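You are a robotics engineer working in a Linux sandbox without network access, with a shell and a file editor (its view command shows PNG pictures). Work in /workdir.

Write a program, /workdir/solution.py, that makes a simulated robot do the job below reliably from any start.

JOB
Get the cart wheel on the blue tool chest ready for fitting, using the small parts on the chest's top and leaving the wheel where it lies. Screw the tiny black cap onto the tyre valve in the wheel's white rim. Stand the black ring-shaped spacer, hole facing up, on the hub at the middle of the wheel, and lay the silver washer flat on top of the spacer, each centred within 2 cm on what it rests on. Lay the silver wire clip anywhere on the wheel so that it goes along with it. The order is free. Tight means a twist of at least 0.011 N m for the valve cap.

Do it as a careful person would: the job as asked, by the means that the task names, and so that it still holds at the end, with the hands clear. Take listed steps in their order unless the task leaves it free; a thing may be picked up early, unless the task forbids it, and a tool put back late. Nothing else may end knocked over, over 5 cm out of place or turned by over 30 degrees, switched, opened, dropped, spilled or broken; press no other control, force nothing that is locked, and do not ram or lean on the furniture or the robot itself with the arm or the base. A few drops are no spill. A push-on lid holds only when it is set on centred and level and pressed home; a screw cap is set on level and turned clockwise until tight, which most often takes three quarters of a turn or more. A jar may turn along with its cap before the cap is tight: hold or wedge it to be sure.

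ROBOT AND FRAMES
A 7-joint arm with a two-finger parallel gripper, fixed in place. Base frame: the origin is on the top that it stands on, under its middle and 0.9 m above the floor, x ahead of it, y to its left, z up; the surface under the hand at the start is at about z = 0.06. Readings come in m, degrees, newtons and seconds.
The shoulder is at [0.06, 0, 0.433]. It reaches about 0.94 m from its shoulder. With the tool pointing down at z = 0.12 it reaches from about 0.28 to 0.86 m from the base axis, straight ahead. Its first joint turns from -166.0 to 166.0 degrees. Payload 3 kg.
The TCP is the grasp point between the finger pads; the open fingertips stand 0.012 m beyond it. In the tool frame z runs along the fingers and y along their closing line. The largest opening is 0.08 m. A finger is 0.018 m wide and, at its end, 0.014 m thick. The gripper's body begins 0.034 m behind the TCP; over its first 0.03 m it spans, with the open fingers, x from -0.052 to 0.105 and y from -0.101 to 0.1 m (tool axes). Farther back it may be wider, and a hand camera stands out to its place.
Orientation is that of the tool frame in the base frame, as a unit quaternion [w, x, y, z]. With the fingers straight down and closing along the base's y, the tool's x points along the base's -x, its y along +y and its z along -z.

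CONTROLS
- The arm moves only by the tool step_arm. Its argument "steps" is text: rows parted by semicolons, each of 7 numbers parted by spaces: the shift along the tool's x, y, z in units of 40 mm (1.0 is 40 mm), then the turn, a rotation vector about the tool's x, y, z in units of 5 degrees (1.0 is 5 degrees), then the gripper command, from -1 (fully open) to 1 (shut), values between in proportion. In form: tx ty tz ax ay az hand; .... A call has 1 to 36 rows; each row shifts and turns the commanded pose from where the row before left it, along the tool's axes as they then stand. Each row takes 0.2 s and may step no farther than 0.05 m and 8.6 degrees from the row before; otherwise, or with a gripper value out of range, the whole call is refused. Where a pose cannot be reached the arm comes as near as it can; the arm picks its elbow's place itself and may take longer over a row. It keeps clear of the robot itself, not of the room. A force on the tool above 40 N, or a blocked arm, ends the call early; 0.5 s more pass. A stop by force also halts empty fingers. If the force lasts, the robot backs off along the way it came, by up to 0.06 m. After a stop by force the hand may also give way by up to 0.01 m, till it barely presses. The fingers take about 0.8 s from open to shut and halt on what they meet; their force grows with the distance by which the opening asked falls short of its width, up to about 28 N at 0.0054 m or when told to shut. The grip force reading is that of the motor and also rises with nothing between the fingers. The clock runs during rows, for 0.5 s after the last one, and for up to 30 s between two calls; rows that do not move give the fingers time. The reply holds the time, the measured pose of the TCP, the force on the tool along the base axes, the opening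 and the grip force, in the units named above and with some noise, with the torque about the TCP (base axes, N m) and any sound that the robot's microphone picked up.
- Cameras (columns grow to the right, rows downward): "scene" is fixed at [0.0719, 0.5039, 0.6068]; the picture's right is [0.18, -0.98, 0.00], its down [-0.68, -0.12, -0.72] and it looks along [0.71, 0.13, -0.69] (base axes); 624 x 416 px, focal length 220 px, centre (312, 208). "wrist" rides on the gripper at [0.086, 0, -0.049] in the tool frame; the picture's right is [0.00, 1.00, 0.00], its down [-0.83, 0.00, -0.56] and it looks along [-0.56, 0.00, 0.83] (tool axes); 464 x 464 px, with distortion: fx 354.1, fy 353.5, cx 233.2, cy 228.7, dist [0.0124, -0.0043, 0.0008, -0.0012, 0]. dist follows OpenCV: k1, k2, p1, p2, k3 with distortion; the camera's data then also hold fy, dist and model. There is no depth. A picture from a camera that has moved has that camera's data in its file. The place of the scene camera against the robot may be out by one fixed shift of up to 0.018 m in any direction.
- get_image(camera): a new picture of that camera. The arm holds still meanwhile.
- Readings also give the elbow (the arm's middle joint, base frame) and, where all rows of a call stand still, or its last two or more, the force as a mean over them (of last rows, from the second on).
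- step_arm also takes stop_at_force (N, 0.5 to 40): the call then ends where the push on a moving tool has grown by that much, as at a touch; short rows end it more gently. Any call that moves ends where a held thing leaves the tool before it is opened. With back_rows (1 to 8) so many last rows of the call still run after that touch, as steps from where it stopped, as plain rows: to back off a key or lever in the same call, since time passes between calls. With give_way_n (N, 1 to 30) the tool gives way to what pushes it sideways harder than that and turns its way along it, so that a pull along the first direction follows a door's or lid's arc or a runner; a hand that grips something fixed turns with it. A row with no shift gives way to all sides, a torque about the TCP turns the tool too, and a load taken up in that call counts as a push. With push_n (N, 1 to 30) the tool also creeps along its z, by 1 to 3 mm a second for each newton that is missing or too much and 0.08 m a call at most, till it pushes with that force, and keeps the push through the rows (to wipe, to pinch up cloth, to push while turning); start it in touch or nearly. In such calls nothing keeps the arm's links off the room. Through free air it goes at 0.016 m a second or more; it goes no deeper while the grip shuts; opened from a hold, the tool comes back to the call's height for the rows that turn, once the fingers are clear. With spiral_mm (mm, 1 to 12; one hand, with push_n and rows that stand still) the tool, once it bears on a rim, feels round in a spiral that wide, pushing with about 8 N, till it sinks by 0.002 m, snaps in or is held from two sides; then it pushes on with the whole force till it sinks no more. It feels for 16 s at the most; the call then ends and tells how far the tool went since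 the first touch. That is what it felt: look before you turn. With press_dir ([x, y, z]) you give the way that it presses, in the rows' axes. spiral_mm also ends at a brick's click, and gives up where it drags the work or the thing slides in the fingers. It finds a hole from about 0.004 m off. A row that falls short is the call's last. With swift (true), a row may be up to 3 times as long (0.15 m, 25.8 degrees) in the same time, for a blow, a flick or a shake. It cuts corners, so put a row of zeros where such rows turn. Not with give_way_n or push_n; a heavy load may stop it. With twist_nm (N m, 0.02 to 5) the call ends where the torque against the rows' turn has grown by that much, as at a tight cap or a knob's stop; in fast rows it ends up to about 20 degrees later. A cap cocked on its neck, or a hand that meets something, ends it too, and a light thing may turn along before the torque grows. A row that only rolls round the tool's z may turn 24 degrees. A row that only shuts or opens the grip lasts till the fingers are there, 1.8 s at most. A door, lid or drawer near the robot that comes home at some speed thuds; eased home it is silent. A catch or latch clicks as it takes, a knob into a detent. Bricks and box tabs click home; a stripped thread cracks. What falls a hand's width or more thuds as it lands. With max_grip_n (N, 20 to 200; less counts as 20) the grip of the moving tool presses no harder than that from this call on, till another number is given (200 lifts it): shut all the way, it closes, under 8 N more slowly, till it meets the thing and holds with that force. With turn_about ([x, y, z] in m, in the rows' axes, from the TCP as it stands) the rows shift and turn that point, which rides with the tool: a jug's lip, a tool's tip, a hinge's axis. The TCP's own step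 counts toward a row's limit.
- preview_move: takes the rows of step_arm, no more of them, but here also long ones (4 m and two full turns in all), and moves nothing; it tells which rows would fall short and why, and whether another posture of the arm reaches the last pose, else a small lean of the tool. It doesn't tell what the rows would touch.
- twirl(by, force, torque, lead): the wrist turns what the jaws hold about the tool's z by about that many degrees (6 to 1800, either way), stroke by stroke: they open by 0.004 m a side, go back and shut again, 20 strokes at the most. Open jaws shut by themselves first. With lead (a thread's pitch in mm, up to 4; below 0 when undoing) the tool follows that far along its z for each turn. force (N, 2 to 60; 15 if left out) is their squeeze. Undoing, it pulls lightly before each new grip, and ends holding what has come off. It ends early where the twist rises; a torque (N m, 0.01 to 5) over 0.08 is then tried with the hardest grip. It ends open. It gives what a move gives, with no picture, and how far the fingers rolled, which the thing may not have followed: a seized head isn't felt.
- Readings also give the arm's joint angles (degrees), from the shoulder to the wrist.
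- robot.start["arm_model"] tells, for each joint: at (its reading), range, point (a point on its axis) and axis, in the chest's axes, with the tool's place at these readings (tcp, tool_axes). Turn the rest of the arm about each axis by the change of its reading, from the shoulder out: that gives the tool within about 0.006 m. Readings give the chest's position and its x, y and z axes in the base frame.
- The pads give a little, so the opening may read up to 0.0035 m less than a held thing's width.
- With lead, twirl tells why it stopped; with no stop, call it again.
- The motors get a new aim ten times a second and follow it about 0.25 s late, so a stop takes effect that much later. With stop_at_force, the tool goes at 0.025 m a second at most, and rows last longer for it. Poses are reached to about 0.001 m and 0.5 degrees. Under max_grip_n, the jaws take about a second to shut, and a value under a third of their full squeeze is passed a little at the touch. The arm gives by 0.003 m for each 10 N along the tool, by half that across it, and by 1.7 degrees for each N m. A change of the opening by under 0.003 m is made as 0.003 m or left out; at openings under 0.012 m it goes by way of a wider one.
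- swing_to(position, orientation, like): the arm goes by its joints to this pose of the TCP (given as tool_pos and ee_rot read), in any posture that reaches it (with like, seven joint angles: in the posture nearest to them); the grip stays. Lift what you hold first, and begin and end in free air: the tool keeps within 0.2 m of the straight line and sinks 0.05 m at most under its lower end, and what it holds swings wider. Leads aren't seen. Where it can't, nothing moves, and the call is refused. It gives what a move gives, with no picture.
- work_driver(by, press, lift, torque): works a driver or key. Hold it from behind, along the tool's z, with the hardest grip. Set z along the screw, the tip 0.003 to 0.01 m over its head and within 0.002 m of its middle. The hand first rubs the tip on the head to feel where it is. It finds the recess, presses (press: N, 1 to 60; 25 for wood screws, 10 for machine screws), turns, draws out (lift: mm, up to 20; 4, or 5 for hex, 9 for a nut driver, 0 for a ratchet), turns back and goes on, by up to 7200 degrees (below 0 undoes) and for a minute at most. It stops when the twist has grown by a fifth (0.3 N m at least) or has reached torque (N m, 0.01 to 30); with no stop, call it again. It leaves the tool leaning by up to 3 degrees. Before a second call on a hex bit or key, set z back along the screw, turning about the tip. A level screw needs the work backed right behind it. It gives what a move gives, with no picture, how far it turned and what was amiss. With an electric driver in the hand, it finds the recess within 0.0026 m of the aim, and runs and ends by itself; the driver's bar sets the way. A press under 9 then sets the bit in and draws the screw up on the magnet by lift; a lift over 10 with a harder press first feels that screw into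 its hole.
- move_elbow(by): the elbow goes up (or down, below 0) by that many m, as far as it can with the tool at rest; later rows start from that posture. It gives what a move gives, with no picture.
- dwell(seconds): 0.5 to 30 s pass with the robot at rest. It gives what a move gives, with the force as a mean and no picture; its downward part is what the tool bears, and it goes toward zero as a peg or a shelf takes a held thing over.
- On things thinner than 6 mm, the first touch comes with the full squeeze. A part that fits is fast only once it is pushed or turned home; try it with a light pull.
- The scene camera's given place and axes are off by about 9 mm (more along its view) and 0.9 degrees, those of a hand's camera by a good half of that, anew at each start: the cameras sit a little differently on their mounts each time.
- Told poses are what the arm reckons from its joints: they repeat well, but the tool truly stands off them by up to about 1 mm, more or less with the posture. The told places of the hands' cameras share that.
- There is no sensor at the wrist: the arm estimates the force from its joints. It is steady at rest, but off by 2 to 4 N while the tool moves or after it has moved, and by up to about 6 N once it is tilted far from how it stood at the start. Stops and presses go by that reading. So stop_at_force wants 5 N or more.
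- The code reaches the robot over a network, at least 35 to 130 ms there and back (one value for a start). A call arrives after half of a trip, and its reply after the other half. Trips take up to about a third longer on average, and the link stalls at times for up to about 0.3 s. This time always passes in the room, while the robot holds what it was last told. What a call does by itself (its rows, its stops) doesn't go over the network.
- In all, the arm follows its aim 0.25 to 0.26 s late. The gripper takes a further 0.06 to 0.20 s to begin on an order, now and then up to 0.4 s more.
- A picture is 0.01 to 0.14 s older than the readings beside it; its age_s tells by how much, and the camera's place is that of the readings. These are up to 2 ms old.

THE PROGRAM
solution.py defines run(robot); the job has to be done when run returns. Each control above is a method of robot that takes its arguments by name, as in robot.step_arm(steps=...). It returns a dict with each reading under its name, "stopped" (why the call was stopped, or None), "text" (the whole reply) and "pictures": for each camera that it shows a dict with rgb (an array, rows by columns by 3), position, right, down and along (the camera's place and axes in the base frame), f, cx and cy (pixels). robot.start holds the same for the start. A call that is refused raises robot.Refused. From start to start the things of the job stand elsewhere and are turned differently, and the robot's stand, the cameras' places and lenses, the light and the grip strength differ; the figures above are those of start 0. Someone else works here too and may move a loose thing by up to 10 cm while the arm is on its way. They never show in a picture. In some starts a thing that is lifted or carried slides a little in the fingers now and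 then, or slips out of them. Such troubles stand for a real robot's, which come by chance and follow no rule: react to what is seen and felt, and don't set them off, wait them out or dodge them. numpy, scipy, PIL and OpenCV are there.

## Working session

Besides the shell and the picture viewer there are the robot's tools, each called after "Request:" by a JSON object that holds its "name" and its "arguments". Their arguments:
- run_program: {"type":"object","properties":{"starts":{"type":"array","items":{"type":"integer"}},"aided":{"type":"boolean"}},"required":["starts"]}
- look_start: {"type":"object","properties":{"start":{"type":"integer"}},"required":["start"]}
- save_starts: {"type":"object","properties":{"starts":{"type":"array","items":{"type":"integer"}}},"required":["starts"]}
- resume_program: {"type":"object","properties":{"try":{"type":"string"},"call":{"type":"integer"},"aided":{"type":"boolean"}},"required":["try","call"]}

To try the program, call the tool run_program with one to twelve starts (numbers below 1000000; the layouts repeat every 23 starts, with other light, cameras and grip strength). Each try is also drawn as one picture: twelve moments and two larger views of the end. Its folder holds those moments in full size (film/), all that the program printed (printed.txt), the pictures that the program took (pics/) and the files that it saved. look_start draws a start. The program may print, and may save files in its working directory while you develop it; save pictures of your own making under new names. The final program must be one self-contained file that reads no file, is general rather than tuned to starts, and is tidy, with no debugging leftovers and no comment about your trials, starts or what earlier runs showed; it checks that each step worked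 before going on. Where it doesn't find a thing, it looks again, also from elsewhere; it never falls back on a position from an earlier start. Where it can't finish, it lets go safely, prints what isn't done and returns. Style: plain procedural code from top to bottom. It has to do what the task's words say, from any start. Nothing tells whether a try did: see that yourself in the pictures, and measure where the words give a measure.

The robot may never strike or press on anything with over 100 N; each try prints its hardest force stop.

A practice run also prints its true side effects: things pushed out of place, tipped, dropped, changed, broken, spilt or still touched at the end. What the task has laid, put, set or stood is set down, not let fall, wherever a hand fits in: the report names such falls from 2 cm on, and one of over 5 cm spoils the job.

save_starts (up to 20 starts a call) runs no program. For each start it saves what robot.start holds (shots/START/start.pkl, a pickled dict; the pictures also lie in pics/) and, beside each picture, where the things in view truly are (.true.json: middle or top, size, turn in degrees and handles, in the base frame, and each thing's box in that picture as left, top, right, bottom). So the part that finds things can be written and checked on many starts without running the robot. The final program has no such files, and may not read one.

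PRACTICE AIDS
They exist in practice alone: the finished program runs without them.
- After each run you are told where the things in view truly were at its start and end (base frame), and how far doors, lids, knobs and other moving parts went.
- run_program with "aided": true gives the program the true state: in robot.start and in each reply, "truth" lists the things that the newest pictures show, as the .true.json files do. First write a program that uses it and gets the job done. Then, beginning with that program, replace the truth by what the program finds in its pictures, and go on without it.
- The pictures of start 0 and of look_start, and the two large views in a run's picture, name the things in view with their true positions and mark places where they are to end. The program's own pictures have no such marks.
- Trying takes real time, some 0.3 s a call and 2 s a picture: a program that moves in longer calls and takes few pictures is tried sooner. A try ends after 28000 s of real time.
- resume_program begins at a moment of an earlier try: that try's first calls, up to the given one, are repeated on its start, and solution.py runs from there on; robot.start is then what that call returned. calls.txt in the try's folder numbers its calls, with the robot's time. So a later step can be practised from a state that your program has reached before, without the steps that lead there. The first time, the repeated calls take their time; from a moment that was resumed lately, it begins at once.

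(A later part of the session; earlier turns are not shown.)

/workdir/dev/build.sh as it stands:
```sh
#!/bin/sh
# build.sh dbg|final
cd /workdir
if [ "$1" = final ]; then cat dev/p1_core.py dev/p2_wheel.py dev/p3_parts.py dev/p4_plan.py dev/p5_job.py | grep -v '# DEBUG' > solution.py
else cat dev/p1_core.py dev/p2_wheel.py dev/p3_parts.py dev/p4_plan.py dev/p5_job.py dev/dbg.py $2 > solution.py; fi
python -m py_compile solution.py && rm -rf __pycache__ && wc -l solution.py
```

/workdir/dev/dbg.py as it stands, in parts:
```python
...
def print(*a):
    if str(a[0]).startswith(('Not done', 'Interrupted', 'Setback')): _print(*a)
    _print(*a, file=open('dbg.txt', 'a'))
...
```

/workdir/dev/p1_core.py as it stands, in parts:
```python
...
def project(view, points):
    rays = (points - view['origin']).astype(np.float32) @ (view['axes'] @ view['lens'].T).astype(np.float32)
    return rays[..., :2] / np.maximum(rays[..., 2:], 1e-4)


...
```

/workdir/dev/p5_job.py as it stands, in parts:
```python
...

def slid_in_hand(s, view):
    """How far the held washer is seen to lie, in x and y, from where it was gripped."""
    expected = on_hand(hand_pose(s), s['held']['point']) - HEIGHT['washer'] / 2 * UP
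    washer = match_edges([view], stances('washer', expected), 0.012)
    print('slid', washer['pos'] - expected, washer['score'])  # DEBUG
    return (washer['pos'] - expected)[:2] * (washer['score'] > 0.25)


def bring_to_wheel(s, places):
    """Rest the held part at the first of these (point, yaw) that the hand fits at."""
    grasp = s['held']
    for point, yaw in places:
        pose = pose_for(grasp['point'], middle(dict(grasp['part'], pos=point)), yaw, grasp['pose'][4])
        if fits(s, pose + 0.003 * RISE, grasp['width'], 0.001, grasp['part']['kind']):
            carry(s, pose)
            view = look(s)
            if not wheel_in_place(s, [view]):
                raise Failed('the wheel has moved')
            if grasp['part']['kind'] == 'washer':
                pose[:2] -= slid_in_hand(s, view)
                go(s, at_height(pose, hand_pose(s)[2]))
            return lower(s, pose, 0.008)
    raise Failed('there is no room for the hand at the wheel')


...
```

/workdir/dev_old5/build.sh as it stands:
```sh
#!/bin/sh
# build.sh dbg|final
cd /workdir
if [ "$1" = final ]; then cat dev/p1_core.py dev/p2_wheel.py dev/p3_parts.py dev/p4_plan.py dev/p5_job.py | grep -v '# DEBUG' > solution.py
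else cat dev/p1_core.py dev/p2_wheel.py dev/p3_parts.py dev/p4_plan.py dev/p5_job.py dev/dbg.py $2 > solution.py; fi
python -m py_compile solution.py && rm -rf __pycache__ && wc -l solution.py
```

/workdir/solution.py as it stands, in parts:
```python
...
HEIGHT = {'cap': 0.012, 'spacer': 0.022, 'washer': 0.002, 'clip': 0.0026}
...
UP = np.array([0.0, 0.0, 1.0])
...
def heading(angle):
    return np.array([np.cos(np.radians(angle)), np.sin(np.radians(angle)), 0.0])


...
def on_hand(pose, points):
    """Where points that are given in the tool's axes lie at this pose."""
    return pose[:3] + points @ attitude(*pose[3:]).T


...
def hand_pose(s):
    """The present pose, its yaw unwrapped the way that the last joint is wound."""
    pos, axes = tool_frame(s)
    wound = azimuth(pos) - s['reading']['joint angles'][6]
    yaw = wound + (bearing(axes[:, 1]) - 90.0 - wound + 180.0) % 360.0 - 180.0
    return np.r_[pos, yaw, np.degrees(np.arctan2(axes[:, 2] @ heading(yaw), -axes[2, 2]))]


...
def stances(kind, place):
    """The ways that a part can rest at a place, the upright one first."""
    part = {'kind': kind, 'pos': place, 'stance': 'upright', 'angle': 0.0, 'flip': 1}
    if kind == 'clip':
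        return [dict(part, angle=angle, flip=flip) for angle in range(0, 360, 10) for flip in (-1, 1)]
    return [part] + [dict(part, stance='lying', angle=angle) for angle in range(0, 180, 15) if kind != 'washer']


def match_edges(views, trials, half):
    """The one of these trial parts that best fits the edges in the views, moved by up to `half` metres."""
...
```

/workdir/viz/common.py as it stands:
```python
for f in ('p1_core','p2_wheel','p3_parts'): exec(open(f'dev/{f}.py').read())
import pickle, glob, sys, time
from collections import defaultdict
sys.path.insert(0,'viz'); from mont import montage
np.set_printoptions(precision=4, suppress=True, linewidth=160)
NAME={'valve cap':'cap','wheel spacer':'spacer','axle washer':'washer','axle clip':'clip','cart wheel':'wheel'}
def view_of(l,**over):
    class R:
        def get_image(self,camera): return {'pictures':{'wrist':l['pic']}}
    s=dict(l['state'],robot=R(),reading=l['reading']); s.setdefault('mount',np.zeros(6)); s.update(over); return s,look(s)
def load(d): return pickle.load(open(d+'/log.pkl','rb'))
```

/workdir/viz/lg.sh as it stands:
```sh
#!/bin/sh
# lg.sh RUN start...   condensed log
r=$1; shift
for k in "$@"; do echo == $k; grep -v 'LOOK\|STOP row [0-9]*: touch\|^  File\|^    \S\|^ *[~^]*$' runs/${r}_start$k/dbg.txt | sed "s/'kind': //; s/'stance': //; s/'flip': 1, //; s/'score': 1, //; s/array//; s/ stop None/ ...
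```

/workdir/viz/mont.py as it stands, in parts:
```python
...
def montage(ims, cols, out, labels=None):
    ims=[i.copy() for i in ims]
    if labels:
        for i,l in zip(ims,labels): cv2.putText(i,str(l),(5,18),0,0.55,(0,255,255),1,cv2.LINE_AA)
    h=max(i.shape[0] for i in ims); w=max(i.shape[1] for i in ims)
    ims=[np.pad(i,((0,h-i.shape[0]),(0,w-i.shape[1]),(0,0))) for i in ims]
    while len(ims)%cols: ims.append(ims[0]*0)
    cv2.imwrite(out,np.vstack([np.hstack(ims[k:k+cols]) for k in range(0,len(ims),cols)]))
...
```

```bash
cd /workdir && W=230 sh viz/lg.sh 039 260 | sed -n '1,200p' | grep -v 'wheel check\|feel\|twirl' | head -70; W=230 sh viz/lg.sh 035 207 | grep -v 'wheel check\|feel\|twirl' | head -70
```

```text
== 260
chest [ 0.5376  0.3835 45.    ]
SEEN 13 review t=52 spacer[537 550  11]/0/-46 washer[671 576   1]/0/37 clip[707 405   1]/90/135 cap[509 566   6]/0/135
review set() False spacer 0.12 [0.0023 0.0058 0.    ] washer 0.20 [0.013  0.0077 0.022 ]
  81.9 gripped | pos [0.5104 0.5657 0.0752] ang [152.   0.] w 0.0090
  88.1 touch 0.0007 | pos [0.5488 0.327  0.148 ] ang [152.   0.] w 0.0090 stop row 7: touch
  92.2 step_arm STOP row 10: it sank and bears again, or is held from two sides {'the tool went since the first touch': [0.0004, -0.0008, -0.0051]}
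  92.2 spiral 2 0.0046 [ 0.0005 -0.0007  0.0014] | pos [0.5492 0.3263 0.1427] ang [152.   0.] w 0.0081 stop row 10: it sank and bears again, or is held from two sides
SEEN 19 review t=219 spacer[452 518  11]/0/-45 washer[671 576   1]/0/37 clip[707 405   1]/90/135 cap[549 326  72]/0/149
review {'cap'} True spacer 0.10 [0.0065 0.0077 0.    ] washer 0.21 [0.0128 0.0065 0.022 ]
 255.1 gripped | pos [0.4509 0.5194 0.0749] ang [253.   2.] w 0.0228
  258.1 step_arm STOP row 6: the held thing left the tool {}
 258.1 FAILED spacer a move was stopped in row 6: the held thing left the tool | pos [0.4752 0.4283 0.1679] ang [241.   2.] w 0.0000 stop row 6: the held thing left the tool
Setback with the spacer: a move was stopped in row 6: the held thing left the tool.
SEEN 25 review t=265 spacer[493 521  11]/90/118 washer[671 576   1]/0/37 clip[707 405   1]/90/135 cap[549 326  72]/0/149
review {'cap'} True spacer 0.12 [0.0035 0.0065 0.    ] washer 0.21 [0.0125 0.0068 0.022 ]
SEEN 30 examine t=290 spacer[493 521  11]/90/118 washer[671 576   1]/0/37 clip[707 405   1]/90/135 cap[549 326  72]/0/149
SEEN 31 examine t=294 spacer[493 521  11]/90/118 washer[671 576   1]/0/37 clip[707 405   1]/90/135 cap[549 326  72]/0/149
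examined [502. 528.   0.] [('washer', 0.13), ('spacer', 0.43), ('clip', 0.11)] spacer lying [493.1 521.9  12.3] 30
shift spacer [  0.4924   0.523    0.0748 120.     -16.    ] 0 [0.0005 0.     0.0027] 0.022 -> [  0.5169   0.5817   0.0748 120.     -16.    ]
 322.3 gripped | pos [0.4912 0.5236 0.0745] ang [120. -16.] w 0.0222
 326.3 touch 0.0067 | pos [0.5161 0.5821 0.0815] ang [120. -16.] w 0.0216 stop row 3: touch
SEEN 35 examine t=335 spacer[518 579  11]/90/120 washer[671 576   1]/0/37 clip[707 405   1]/90/135 cap[549 326  72]/0/149
examined [518. 583.   0.] [('washer', 0.09), ('spacer', 0.38), ('clip', 0.09)] spacer lying [518.1 579.1  12.3] 30
shift spacer [ 0.5144  0.577   0.0797 30.     30.    ] -78 [0.     0.     0.0085] 0.024 -> [  0.5135   0.5455   0.077  130.     -48.    ]
 361.1 gripped | pos [0.5134 0.5769 0.0798] ang [30. 30.] w 0.0219
 369.8 touch 0.0025 | pos [0.5129 0.5455 0.0795] ang [130. -48.] w 0.0216 stop row 3: touch
SEEN 40 examine t=379 spacer[518 540  11]/180/152 washer[671 576   1]/0/37 clip[707 405   1]/90/135 cap[549 326  72]/0/149
SEEN 43 examine t=393 spacer[518 540  11]/180/152 washer[671 576   1]/0/37 clip[707 405   1]/90/135 cap[549 326  72]/0/149
examined [512. 538.   0.] [('washer', 0.11), ('spacer', 0.66), ('clip', 0.11)] spacer upright [518.3 540.1  11.3] -7.0
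 412.0 gripped | pos [0.5182 0.5404 0.0738] ang [240.   0.] w 0.0240
 419.1 touch -0.0008 | pos [0.5138 0.2891 0.156 ] ang [225.  -0.] w 0.0240 stop row 7: touch
SEEN 45 review t=423 spacer[513 289  94]/180/137 washer[671 576   1]/0/37 clip[707 405   1]/90/135 cap[549 326  72]/0/149
review {'spacer', 'cap'} True spacer 0.67 [0.     0.0005 0.    ] washer 0.40 [0.0005 0.0027 0.022 ]
slide washer [  0.6739   0.5794   0.0774 223.3432 -24.    ] [-0.0582 -0.0549  0.      0.      0.    ] 0.3289527822596714
 462.2 drawn | pos [0.6147 0.5237 0.0771] ang [223. -24.] w 0.0000
SEEN 50 examine t=468 spacer[513 289  94]/180/137 washer[622 527   1]/0/39 clip[707 405   1]/90/135 cap[549 326  72]/0/149
SEEN 51 examine t=473 spacer[513 289  94]/180/137 washer[622 527   1]/0/39 clip[707 405   1]/90/135 cap[549 326  72]/0/149
examined [623. 526.   0.] [('washer', 0.87), ('clip', 0.18)] washer upright [621.8 526.6   1.3] -7.0
 503.0 gripped | pos [0.6216 0.5273 0.0725] ang [223.   0.] w 0.0288
slid [-0.001  -0.0012  0.    ] 0.35642862054752583
 508.7 touch -0.0001 | pos [0.5146 0.2906 0.1767] ang [223.   0.] w 0.0267 stop row 7: touch
SEEN 55 review t=516 spacer[513 289  94]/180/137 washer[514 290 106]/0/21 clip[707 405   1]/90/135 cap[549 326  72]/0/149
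review {'washer', 'spacer', 'cap'} True spacer 0.49 [0.0022 0.0022 0.    ] washer 0.70 [0.0007 0.0012 0.022 ]
 549.3 gripped | pos [0.7053 0.4017 0.0733] ang [225.   4.] w 0.0114
 556.1 touch -0.0004 | pos [0.6172 0.3493 0.158 ] ang [121.   4.] w 0.0117 stop row 6: touch
SEEN 61 examine t=562 spacer[513 289  94]/180/137 washer[514 290 106]/0/21 clip[620 347  86]/90/30 cap[549 326  72]/0/149
SEEN 63 examine t=571 spacer[513 289  94]/180/137 washer[514 290 106]/0/21 clip[620 347  86]/90/30 cap[549 326  72]/0/149
examined [617. 349.  86.] [('clip', 0.61)] clip upright [617.5 349.5  86.6] 300
SEEN 65 review t=587 spacer[513 289  94]/180/137 washer[514 290 106]/0/21 clip[620 347  86]/90/30 cap[549 326  72]/0/149
review {'washer', 'spacer', 'clip', 'cap'} True spacer 0.49 [-0.0005  0.0008  0.    ] washer 0.68 [0.0005 0.0013 0.022 ]
== 207
SEEN 11 review t=35 spacer[589 564  11]/0/98 washer[647 538   1]/0/131 clip[742 441   1]/90/135 cap[544 601   6]/0/135
review set() False spacer 0.15 [0.0057 0.0063 0.    ] washer 0.19 [0.0112 0.0095 0.022 ]
  65.5 gripped | pos [0.5449 0.602  0.0754] ang [231.  -0.] w 0.0093
  72.6 touch 0.0003 | pos [0.4323 0.2751 0.1485] ang [231.   0.] w 0.0087 stop row 5: touch
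  77.2 step_arm STOP row 10: it sank and bears again, or is held from two sides {'the tool went since the first touch': [0.0011, -0.0012, -0.005]}
  77.2 spiral 2 0.0049 [ 0.0008 -0.0011  0.0011] | pos [0.4334 0.2741 0.1433] ang [231.   0.] w 0.0090 stop row 10: it sank and bears again, or is held from two sides
SEEN 17 review t=247 spacer[589 564  11]/0/98 washer[647 538   1]/0/131 clip[742 441   1]/90/135 cap[433 273  72]/0/89
review {'cap'} True spacer 0.14 [0.004 0.007 0.   ] washer 0.21 [0.0125 0.0077 0.022 ]
 279.1 gripped | pos [0.5887 0.5641 0.0751] ang [227.   0.] w 0.0239
  282.2 step_arm STOP row 5: the held thing left the tool {}
 282.2 FAILED spacer a move was stopped in row 5: the held thing left the tool | pos [0.5549 0.4696 0.1464] ang [227.  -0.] w 0.0000 stop row 5: the held thing left the tool
Setback with the spacer: a move was stopped in row 5: the held thing left the tool.
SEEN 22 review t=289 spacer[594 508  11]/90/39 washer[647 538   1]/0/131 clip[742 441   1]/90/135 cap[433 273  72]/0/89
review {'cap'} True spacer 0.15 [0.0025 0.0062 0.    ] washer 0.21 [0.012  0.0075 0.022 ]
SEEN 27 examine t=314 spacer[594 508  11]/90/39 washer[647 538   1]/0/131 clip[742 441   1]/90/135 cap[433 273  72]/0/89
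examined [587. 512.   0.] [('washer', 0.16), ('spacer', 0.48), ('clip', 0.13)] spacer lying [593.8 509.   13.2] 128
shift spacer [  0.5899   0.514    0.0789 128.     -48.    ] 76 [-0.      0.      0.0085] 0.024 -> [  0.5725   0.5546   0.0797 128.      28.    ]
 342.2 gripped | pos [0.5894 0.5129 0.0791] ang [128. -48.] w 0.0220
 349.6 touch 0.0035 | pos [0.5727 0.5538 0.0832] ang [128.  28.] w 0.0217 stop row 4: touch
SEEN 32 examine t=358
SEEN 35 examine t=372
examined [569. 553.   0.] [('washer', 0.11), ('spacer', 0.68), ('clip', 0.1)] spacer upright [570.5 556.3  12.2] -7.0
 390.3 gripped | pos [0.5707 0.5567 0.075 ] ang [227.   0.] w 0.0232
  393.0 step_arm STOP row 4: the held thing left the tool {}
 393.0 FAILED spacer a move was stopped in row 4: the held thing left the tool | pos [0.5481 0.4823 0.1361] ang [227.  -0.] w 0.0000 stop row 4: the held thing left the tool
Setback with the spacer: a move was stopped in row 4: the held thing left the tool.
SEEN 36 review t=400 spacer[573 548  11]/180/-3 washer[647 538   1]/0/131 clip[742 441   1]/90/135 cap[433 273  72]/0/89
review {'cap'} True spacer 0.14 [0.002  0.0057 0.    ] washer 0.20 [0.0105 0.0088 0.022 ]
SEEN 41 examine t=424 spacer[573 548  11]/180/-3 washer[647 538   1]/0/131 clip[742 441   1]/90/135 cap[433 273  72]/0/89
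SEEN 43 examine t=434 spacer[573 548  11]/180/-3 washer[647 538   1]/0/131 clip[742 441   1]/90/135 cap[433 273  72]/0/89
examined [569. 545.   0.] [('washer', 0.13), ('spacer', 0.63), ('clip', 0.11)] spacer upright [572.8 549.3  12.2] -7.0
 456.1 gripped | pos [0.5721 0.5494 0.0741] ang [227.  -0.] w 0.0239
 462.3 touch -0.0015 | pos [0.484  0.2783 0.1562] ang [227.  -0.] w 0.0239 stop row 5: touch
SEEN 46 review t=466
review {'spacer', 'cap'} True spacer 0.66 [-0.0002  0.0013  0.    ] washer 0.40 [0.0005 0.0005 0.022 ]
 500.6 gripped | pos [0.6467 0.5392 0.0746] ang [222.  -4.] w 0.0285
 506.4 touch 0.0000 | pos [0.4848 0.2808 0.1783] ang [222.  -4.] w 0.0285 stop row 6: touch
SEEN 52 review t=513 spacer[484 278  94]/180/-3 washer[484 280 106]/0/131 clip[742 441   1]/90/135 cap[433 273  72]/0/89
review {'washer', 'spacer', 'cap'} True spacer 0.54 [-0.0005  0.001   0.    ] washer 0.73 [-0.0012  0.0027  0.022 ]
 546.4 gripped | pos [0.7408 0.4378 0.0747] ang [224.  -8.] w 0.0115
 552.9 touch 0.0005 | pos [0.5868 0.3413 0.1603] ang [122.  -8.] w 0.0115 stop row 6: touch
SEEN 58 examine t=559 spacer[484 278  94]/180/-3 washer[484 280 106]/0/131 clip[590 338  86]/90/32 cap[433 273  72]/0/89
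SEEN 59 examine t=566 spacer[484 278  94]/180/-3 washer[484 280 106]/0/131 clip[590 338  86]/90/32 cap[433 273  72]/0/89
examined [587. 342.  87.] [('clip', 0.74)] clip upright [586.8 340.7  87.5] 302
SEEN 62 review t=586 spacer[484 278  94]/180/-3 washer[484 280 106]/0/131 clip[590 338  86]/90/32 cap[433 273  72]/0/89
review {'washer', 'spacer', 'cap', 'clip'} True spacer 0.54 [-0.0002  0.001   0.    ] washer 0.72 [-0.001   0.0028  0.022 ]
```

```bash
cd /workdir && grep -h '^slid\|inhand' runs/039_*/dbg.txt | grep -A1 -B1 '^slid' | grep -v '^--' | cut -c1-160 | head -60
```

```text
LOOK 24 bring_to_wheel t=266 inhand [-2.7 -1.4 14.7] want [-3.6  0.  13.5] tilt 0
slide washer [  0.678    0.5902   0.0777 223.6846 -27.    ] [-0.0579 -0.0553  0.      0.      0.    ] 0.3386976392017159
LOOK 34 bring_to_wheel t=354 inhand [ 0.6 -1.8 11.1] want [-0.   0.  11.5] tilt 0
slid [0.0002 0.0003 0.    ] 0.3601828717058729
LOOK 40 bring_to_wheel t=401 inhand [ 1.1 -1.5 11.6] want [-0.   0.  11.2] tilt 90
LOOK 31 bring_to_wheel t=315 inhand [-0.1  0.  11.1] want [-0.   0.  11.5] tilt 0
slid [-0.0015  0.      0.    ] 0.32616209948144476
LOOK 37 bring_to_wheel t=360 inhand [ 3.7 -1.9 10.4] want [-0.   0.  11.2] tilt 90
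LOOK 31 bring_to_wheel t=350 inhand [-1.3  0.3 12. ] want [-1.1  0.  12. ] tilt 0
slid [-0.0005 -0.001   0.    ] 0.35520673821772936
LOOK 37 bring_to_wheel t=397 inhand [ 0.4 -1.2 13.1] want [-3.7  0.  12.1] tilt 90
LOOK 30 bring_to_wheel t=324 inhand [ 1.6 -0.2 12. ] want [-0.4  0.  11.8] tilt 0
slid [ 0.001  -0.0005  0.    ] 0.31837035219077836
LOOK 36 bring_to_wheel t=373 inhand [ 4.  -1.8 11.6] want [-0.   0.  11.2] tilt 93
LOOK 24 bring_to_wheel t=289 inhand [-3.4  0.3 13.8] want [-3.6  0.  13.5] tilt 0
slide washer [  0.6758   0.5909   0.0779 223.8162 -27.    ] [-0.0577 -0.0554  0.      0.      0.    ] 0.33748899610330885
LOOK 34 bring_to_wheel t=374 inhand [ 0.5  0.5 11.4] want [-0.   0.  11.5] tilt 0
slid [-0.0005 -0.001   0.    ] 0.36737216592409144
LOOK 40 bring_to_wheel t=419 inhand [ 5.  -2.2 11.6] want [-0.   0.  11.2] tilt 90
LOOK 24 bring_to_wheel t=252 inhand [-0.  -0.6  4. ] want [-0.1  0.   3.8] tilt 0
slide washer [ 0.7513  0.476   0.0777 34.5511 24.    ] [-0.0412 -0.0284  0.      0.      0.    ] 0.3660079658085786
LOOK 53 bring_to_wheel t=474 inhand [ 5.3  0.8 11.2] want [ 7.6  0.  12.1] tilt 9
slid [ 0.009  -0.0065  0.    ] 0.23959746790353778
LOOK 59 bring_to_wheel t=524 inhand [ 1.7 -1.  11.5] want [-0.   0.  11.2] tilt 90
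LOOK 39 bring_to_wheel t=405 inhand [-7.5 -0.1 12.4] want [-6.   0.  12.2] tilt 0
slid [-0.0008 -0.0007  0.    ] 0.3352152294516993
LOOK 45 bring_to_wheel t=452 inhand [-2.2 -1.1 13.1] want [-3.7  0.  12.1] tilt 90
LOOK 30 bring_to_wheel t=290 inhand [ 0.7 -0.3 10.8] want [-0.   0.  11.5] tilt 0
slid [-0.001  -0.0013  0.    ] 0.3498980285162669
LOOK 36 bring_to_wheel t=337 inhand [ 3.5 -2.1 10.3] want [-0.   0.  11.2] tilt 90
LOOK 44 bring_to_wheel t=416 inhand [-0.2  0.5  2.4] want [0.  0.  3.5] tilt 180
slide washer [  0.6739   0.5794   0.0774 223.3432 -24.    ] [-0.0582 -0.0549  0.      0.      0.    ] 0.3289527822596714
LOOK 54 bring_to_wheel t=506 inhand [-0.4  0.3 11.2] want [-0.   0.  11.5] tilt 0
slid [-0.001  -0.0012  0.    ] 0.35642862054752583
LOOK 60 bring_to_wheel t=553 inhand [ 4.9 -2.  11.6] want [ 0.9  0.  11.8] tilt 91
LOOK 30 bring_to_wheel t=343 inhand [-0.6 -0.3 11.5] want [-0.   0.  11.5] tilt 0
slid [-0.0015 -0.0008  0.    ] 0.25914898028908073
LOOK 36 bring_to_wheel t=388 inhand [ 3.7 -2.2 10.4] want [-0.   0.  11.2] tilt 90
LOOK 30 bring_to_wheel t=330 inhand [-0.   0.2 11.4] want [-0.   0.  11.5] tilt 0
slid [-0.0013 -0.0013  0.    ] 0.2898851580469087
LOOK 36 bring_to_wheel t=378 inhand [ 5.3 -1.9 11.2] want [-0.   0.  11.2] tilt 90
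```

```bash
cd /workdir && python - <<'E'
exec(open('viz/common.py').read())
ims=[];labs=[]
for d in ('runs/039_start260','runs/035_start207'):
    L=load(d); n=0
    for i,l in enumerate(L):
        t=[t for t in l['truth'] if t['name']=='wheel spacer']
        if not t or l['tag'] not in ('examine','take'): continue
        t=t[0]; b=t['box']
        if b[2]-b[0]<45 or t['centre'][2]>0.1: continue
        cx,cy=(b[0]+b[2])//2,(b[1]+b[3])//2
        im=l['pic']['rgb'][max(cy-45,0):cy+45,max(cx-45,0):cx+45,::-1].astype(np.float32)
        if im.shape[:2]!=(90,90): continue
        im=np.clip((im/np.percentile(im,99.5))**0.7*255,0,255).astype(np.uint8)
        ims.append(cv2.resize(im,(250,250),interpolation=cv2.INTER_CUBIC)); labs.append('%s %d tilt %d'%(d[-3:],i,t['tilt']))
print(len(ims))
montage(ims[:30],6,'viz/m.png',labs[:30])
E
```

```text
Traceback (most recent call last):
  File "<stdin>", line 8, in <module>
KeyError: 'box'
```

View /workdir/viz/m.png

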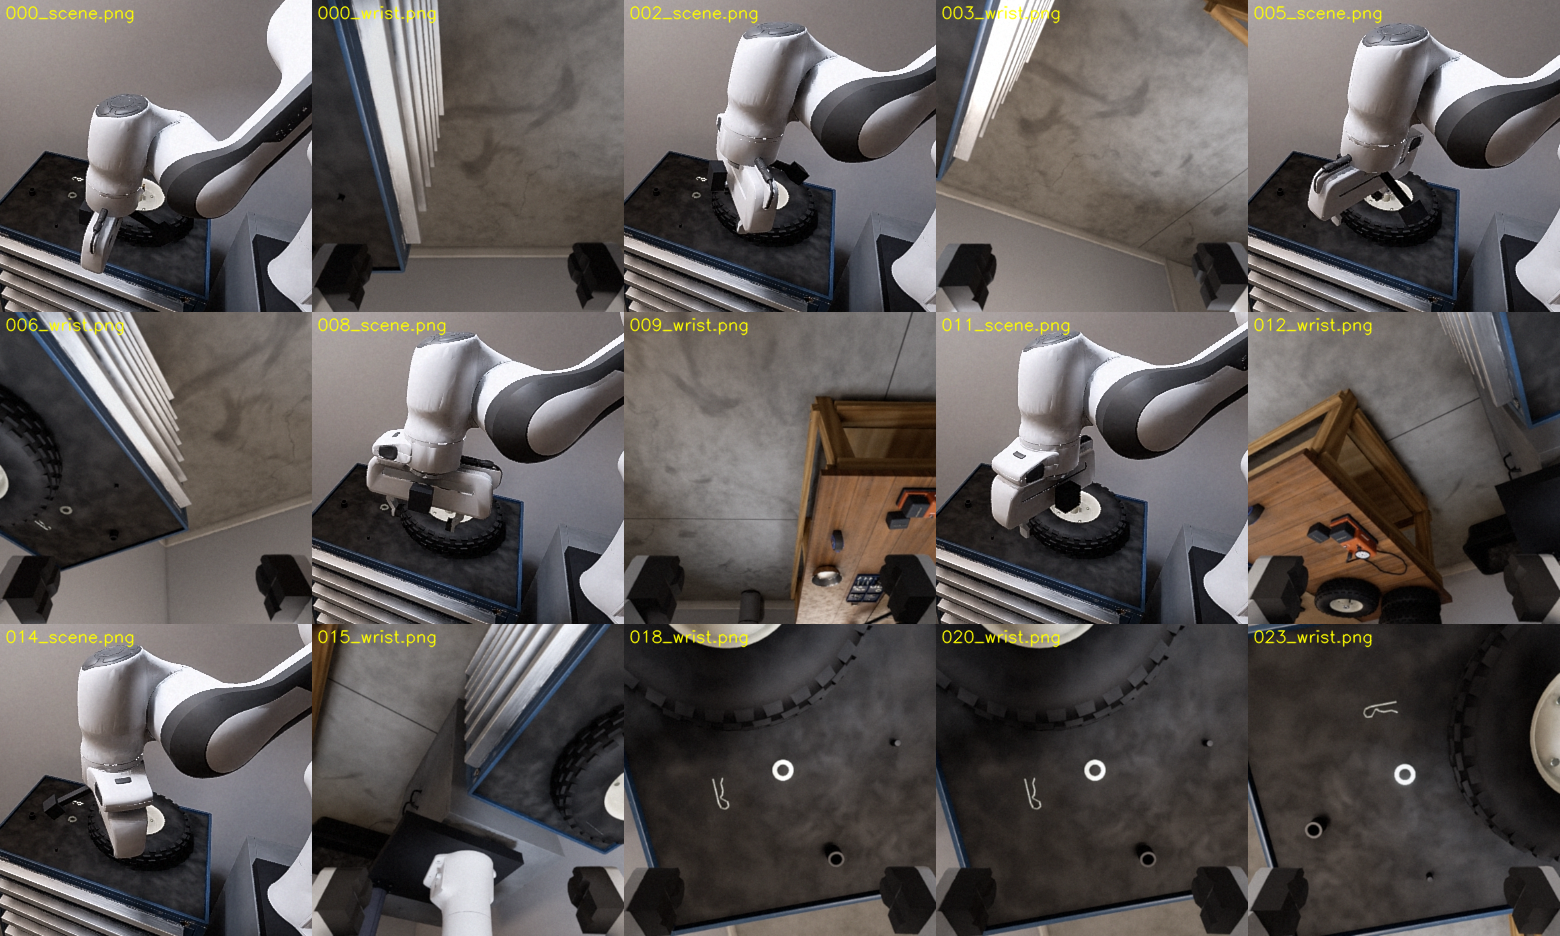

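```bash
cd /workdir && python - <<'E'
exec(open('viz/common.py').read())
ims=[];labs=[]
for d in ('runs/039_start260','runs/035_start207'):
    L=load(d); n=0
    for i,l in enumerate(L):
        t=[t for t in l['truth'] if t['name']=='wheel spacer']
        if not t or l['tag'] not in ('examine','take','bring_to_wheel'): continue
        t=t[0]; s,v=view_of(l); c=np.array(t['centre'])
        if np.linalg.norm(v['origin']-c)>0.21 or t['tilt']==90: continue
        if l['tag']!='bring_to_wheel' and c[2]>0.1: continue
        cx,cy=project(v,c[None])[0].astype(int); h=int(0.022*354/np.linalg.norm(v['origin']-c))
        im=v['rgb'][max(cy-h,0):cy+h,max(cx-h,0):cx+h,::-1].astype(np.float32)
        if im.shape[:2]!=(2*h,2*h): continue
        im=np.clip((im.clip(0)/np.percentile(im,97))**0.7*235,0,255).astype(np.uint8)
        ims.append(cv2.resize(im,(250,250),interpolation=cv2.INTER_CUBIC)); labs.append('%s %d tilt %d'%(d[-3:],i,t['tilt']))
print(len(ims))
montage(ims[:24],6,'viz/m.png',labs[:24])
E
```

```text
13
```

View /workdir/viz/m.png

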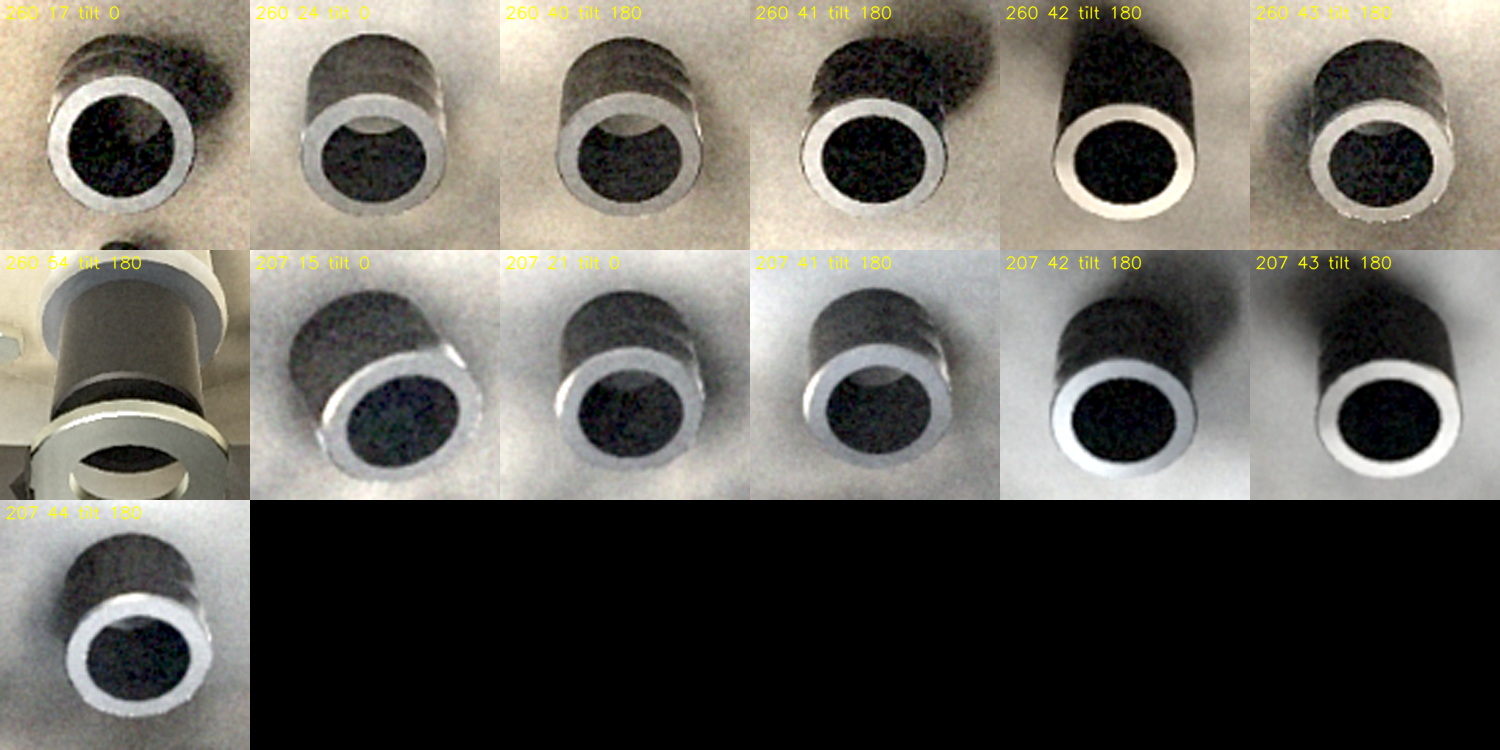

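```bash
cd /workdir && python - <<'E'
p='dev/p5_job.py'; t=open(p).read()
old=t[t.index('def slid_in_hand'):t.index('def bring_to_wheel')]
new='''def slid_in_hand(s, view):
    """How far the held washer is seen to have slid along the pads, in x and y."""
    pose = hand_pose(s)
    expected = on_hand(pose, s['held']['point']) - HEIGHT['washer'] / 2 * UP
    washer = match_edges([view], stances('washer', expected), 0.012)
    ahead, aside = ((washer['pos'] - expected) @ heading(pose[3] + turn) for turn in (0, 90))
    print('slid', ahead, aside, washer['score'])  # DEBUG
    return ahead * heading(pose[3])[:2] * (washer['score'] > 0.25 and abs(aside) < 0.003)


'''
open(p,'w').write(t.replace(old,new))
E
sh dev/build.sh final && cp solution.py final_v2.py && awk 'length>120' solution.py | wc -l; grep -n 'DEBUG\|open(\|truth\|pickle\|note(' solution.py; grep -n 'print(' solution.py; python -m pyflakes solution.py 2>&1 | head
python - <<'E'
import ast,re
t=open('/workdir/solution.py').read(); tree=ast.parse(t)
names=[n.name for n in tree.body if isinstance(n,(ast.FunctionDef,ast.ClassDef))]+[x.id for n in tree.body if isinstance(n,ast.Assign) for tg in n.targets for x in ast.walk(tg) if isinstance(x,ast.Name)]
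print([n for n in names if len(re.findall(r'\b%s\b'%n,t))<2])
E
grep -n -B3 -A1 '^# -----' solution.py | cat -A | cut -c1-80 | head -70
python - <<'E'
# offline check of the washer measurement on logged views
import os; os.chdir('/workdir')
exec(open('viz/common.py').read())
for f in ('p4_plan','p5_job'): exec(open(f'dev/{f}.py').read())
for d in sorted(glob.glob('runs/03[59]_*')):
    for l in load(d):
        if l['tag']=='bring_to_wheel' and l['state']['held']['part']['kind']=='washer':
            s,v=view_of(l); t=[t for t in l['truth'] if t['name']=='axle washer']
            r=slid_in_hand(s,v); e=on_hand(hand_pose(s),s['held']['point'])
            print('   ',d[5:],(1000*r).round(1),'true',t and (1000*(np.array(t[0]['centre'])-e))[:2].round(1))
E
```

```text
1409 solution.py
0
1388:            print('Setback with the %s: %s.' % (kind, failure))
1404:            print('Interrupted:', failure)
1409:            print('Not done: the %s is not in its place (%s).' % (kind, s['trouble'].get(kind, 'not tried')))
python3.13: No module named pyflakes
['run']
76-    """A part is out of sight or out of reach, so that trying again is of lit
77-$
78-$
79:# ---------------------------------------------------------------- moving$
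80-$
--$
221-    return go(s, start, *(within_reach(p, 0.01) for p in np.linspace(start, 
222-$
223-$
224:# ---------------------------------------------------------------- cameras$
225-$
--$
355-    weight *= np.linalg.norm(places[:, 0] - places[score.argmax(), 0], axis=
356-    return at_height(weight @ places[:, 0] / weight.sum(), centre[2]), float
357-$
358:# ---------------------------------------------------------------- the wheel
359-$
--$
468-    raise Failed('the wheel could not be measured')$
469-$
470-$
471:# ---------------------------------------------------------------- the chest
472-$
--$
526-    return guess$
527-$
528-$
529:# ---------------------------------------------------------------- upright p
530-$
--$
674-    return found$
675-$
676-$
677:# ---------------------------------------------------------------- parts tha
678-$
--$
803-    return not np.nanmedian(excess) < 0.3$
804-$
805-$
806:# ---------------------------------------------------------------- room for 
807-$
--$
967-    return None$
968-$
969-$
970:# ---------------------------------------------------------------- handling$
971-$
--$
1094-    straighten(s)$
1095-$
1096-$
1097:# ---------------------------------------------------------------- finding 
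1098-$
--$
1211-    raise Failed('it could not be picked up')$
1212-$
1213-$
1214:# ---------------------------------------------------------------- the job$
1215-$
slid 0.00011126346718903061 -0.0004874632713026449 0.3701817004150671
    035_start201 [-0.1  0. ] true [ 0.1 -0.5]
slid 0.005088314389616757 -0.0006492739579090569 0.34761198988072556
    035_start206 [-3.3 -3.9] true [-2.5 -2.5]
slid 0.0014128119643961703 6.29472259836629e-05 0.3440394555271091
    035_start207 [-1. -1.] true []
slid -0.007285178730647679 0.0002262097754721561 0.3352277258848013
    035_start208 [ 7.3 -0.5] true [ 7.6 -0.9]
slid -0.00035337462971589195 -1.1241488920800589e-05 0.3601828717058729
    039_start232 [0.3 0.2] true [-0.8  1.8]
slid 0.0014999730001890004 8.999928000416337e-06 0.32616209948144476
    039_start251 [-1.5  0. ] true [-0.1 -0. ]
slid 0.001043178925375722 0.00040221602361412216 0.35520673821772936
    039_start253 [-0.8 -0.7] true [ 0.1 -0.3]
slid -0.0010496593102515361 0.00038498744447354596 0.31837035219077836
    039_start254 [ 1.  -0.1] true [ 2. -0.]
slid 0.0010505914332004814 0.00038243645287257917 0.36737216592409144
    039_start255 [-0.8 -0.7] true [ 0.7 -0. ]
slid -0.010949052878282184 -0.001835276837041443 0.23959746790353778
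    039_start256 [ 0. -0.] true [-1.7  0.7]
slid 0.0010602099136462974 3.090208740704524e-05 0.3352152294516993
    039_start258 [-0.8 -0.7] true [-1.1 -0.9]
slid 0.0015702535591988686 0.00031113302592839485 0.3498980285162669
    039_start259 [-1.2 -1. ] true [0.3 0.7]
slid 0.0015841370803400022 0.00023023837797332634 0.35642862054752583
    039_start260 [-1.2 -1.1] true [-0.1 -0.5]
slid 0.001433497352157987 0.0008703937852237023 0.25914898028908073
    039_start261 [-1.4  0.1] true [-0.6  0.4]
slid 0.0017674415608240114 3.391650147239115e-05 0.2898851580469087
    039_start262 [-1.3 -1.2] true [ 0.1 -0.2]
```

```bash
cd /workdir && python - <<'E'
p='dev/p5_job.py'; t=open(p).read()
t=t.replace('''    """How far the held washer is seen to have slid along the pads, in x and y."""''','''    """How far the held washer is seen to have slid along the pads, in x and y and 5 mm at the most."""''')
t=t.replace("    return ahead * heading(pose[3])[:2] * (washer['score'] > 0.25 and abs(aside) < 0.003)","    return np.clip(ahead, -0.005, 0.005) * heading(pose[3])[:2] * (washer['score'] > 0.25 and abs(aside) < 0.003)")
open(p,'w').write(t)
p='dev/p2_wheel.py'; t=open(p).read()
if not t.startswith('\n\n'): open(p,'w').write('\n'+t)
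E
sh dev/build.sh final && cp solution.py final_v2.py && awk 'length>120' solution.py | wc -l; sed -n 354,361p solution.py
```

```text
1410 solution.py
0
    weight = np.clip(score - score.max() + 0.04 * abs(score.max()) + 1e-6, 0.0, None)
    weight *= np.linalg.norm(places[:, 0] - places[score.argmax(), 0], axis=1) < 3.1 * cell
    return at_height(weight @ places[:, 0] / weight.sum(), centre[2]), float(score.max())


# ---------------------------------------------------------------- the wheel

def rim_candidates(view, top):
```

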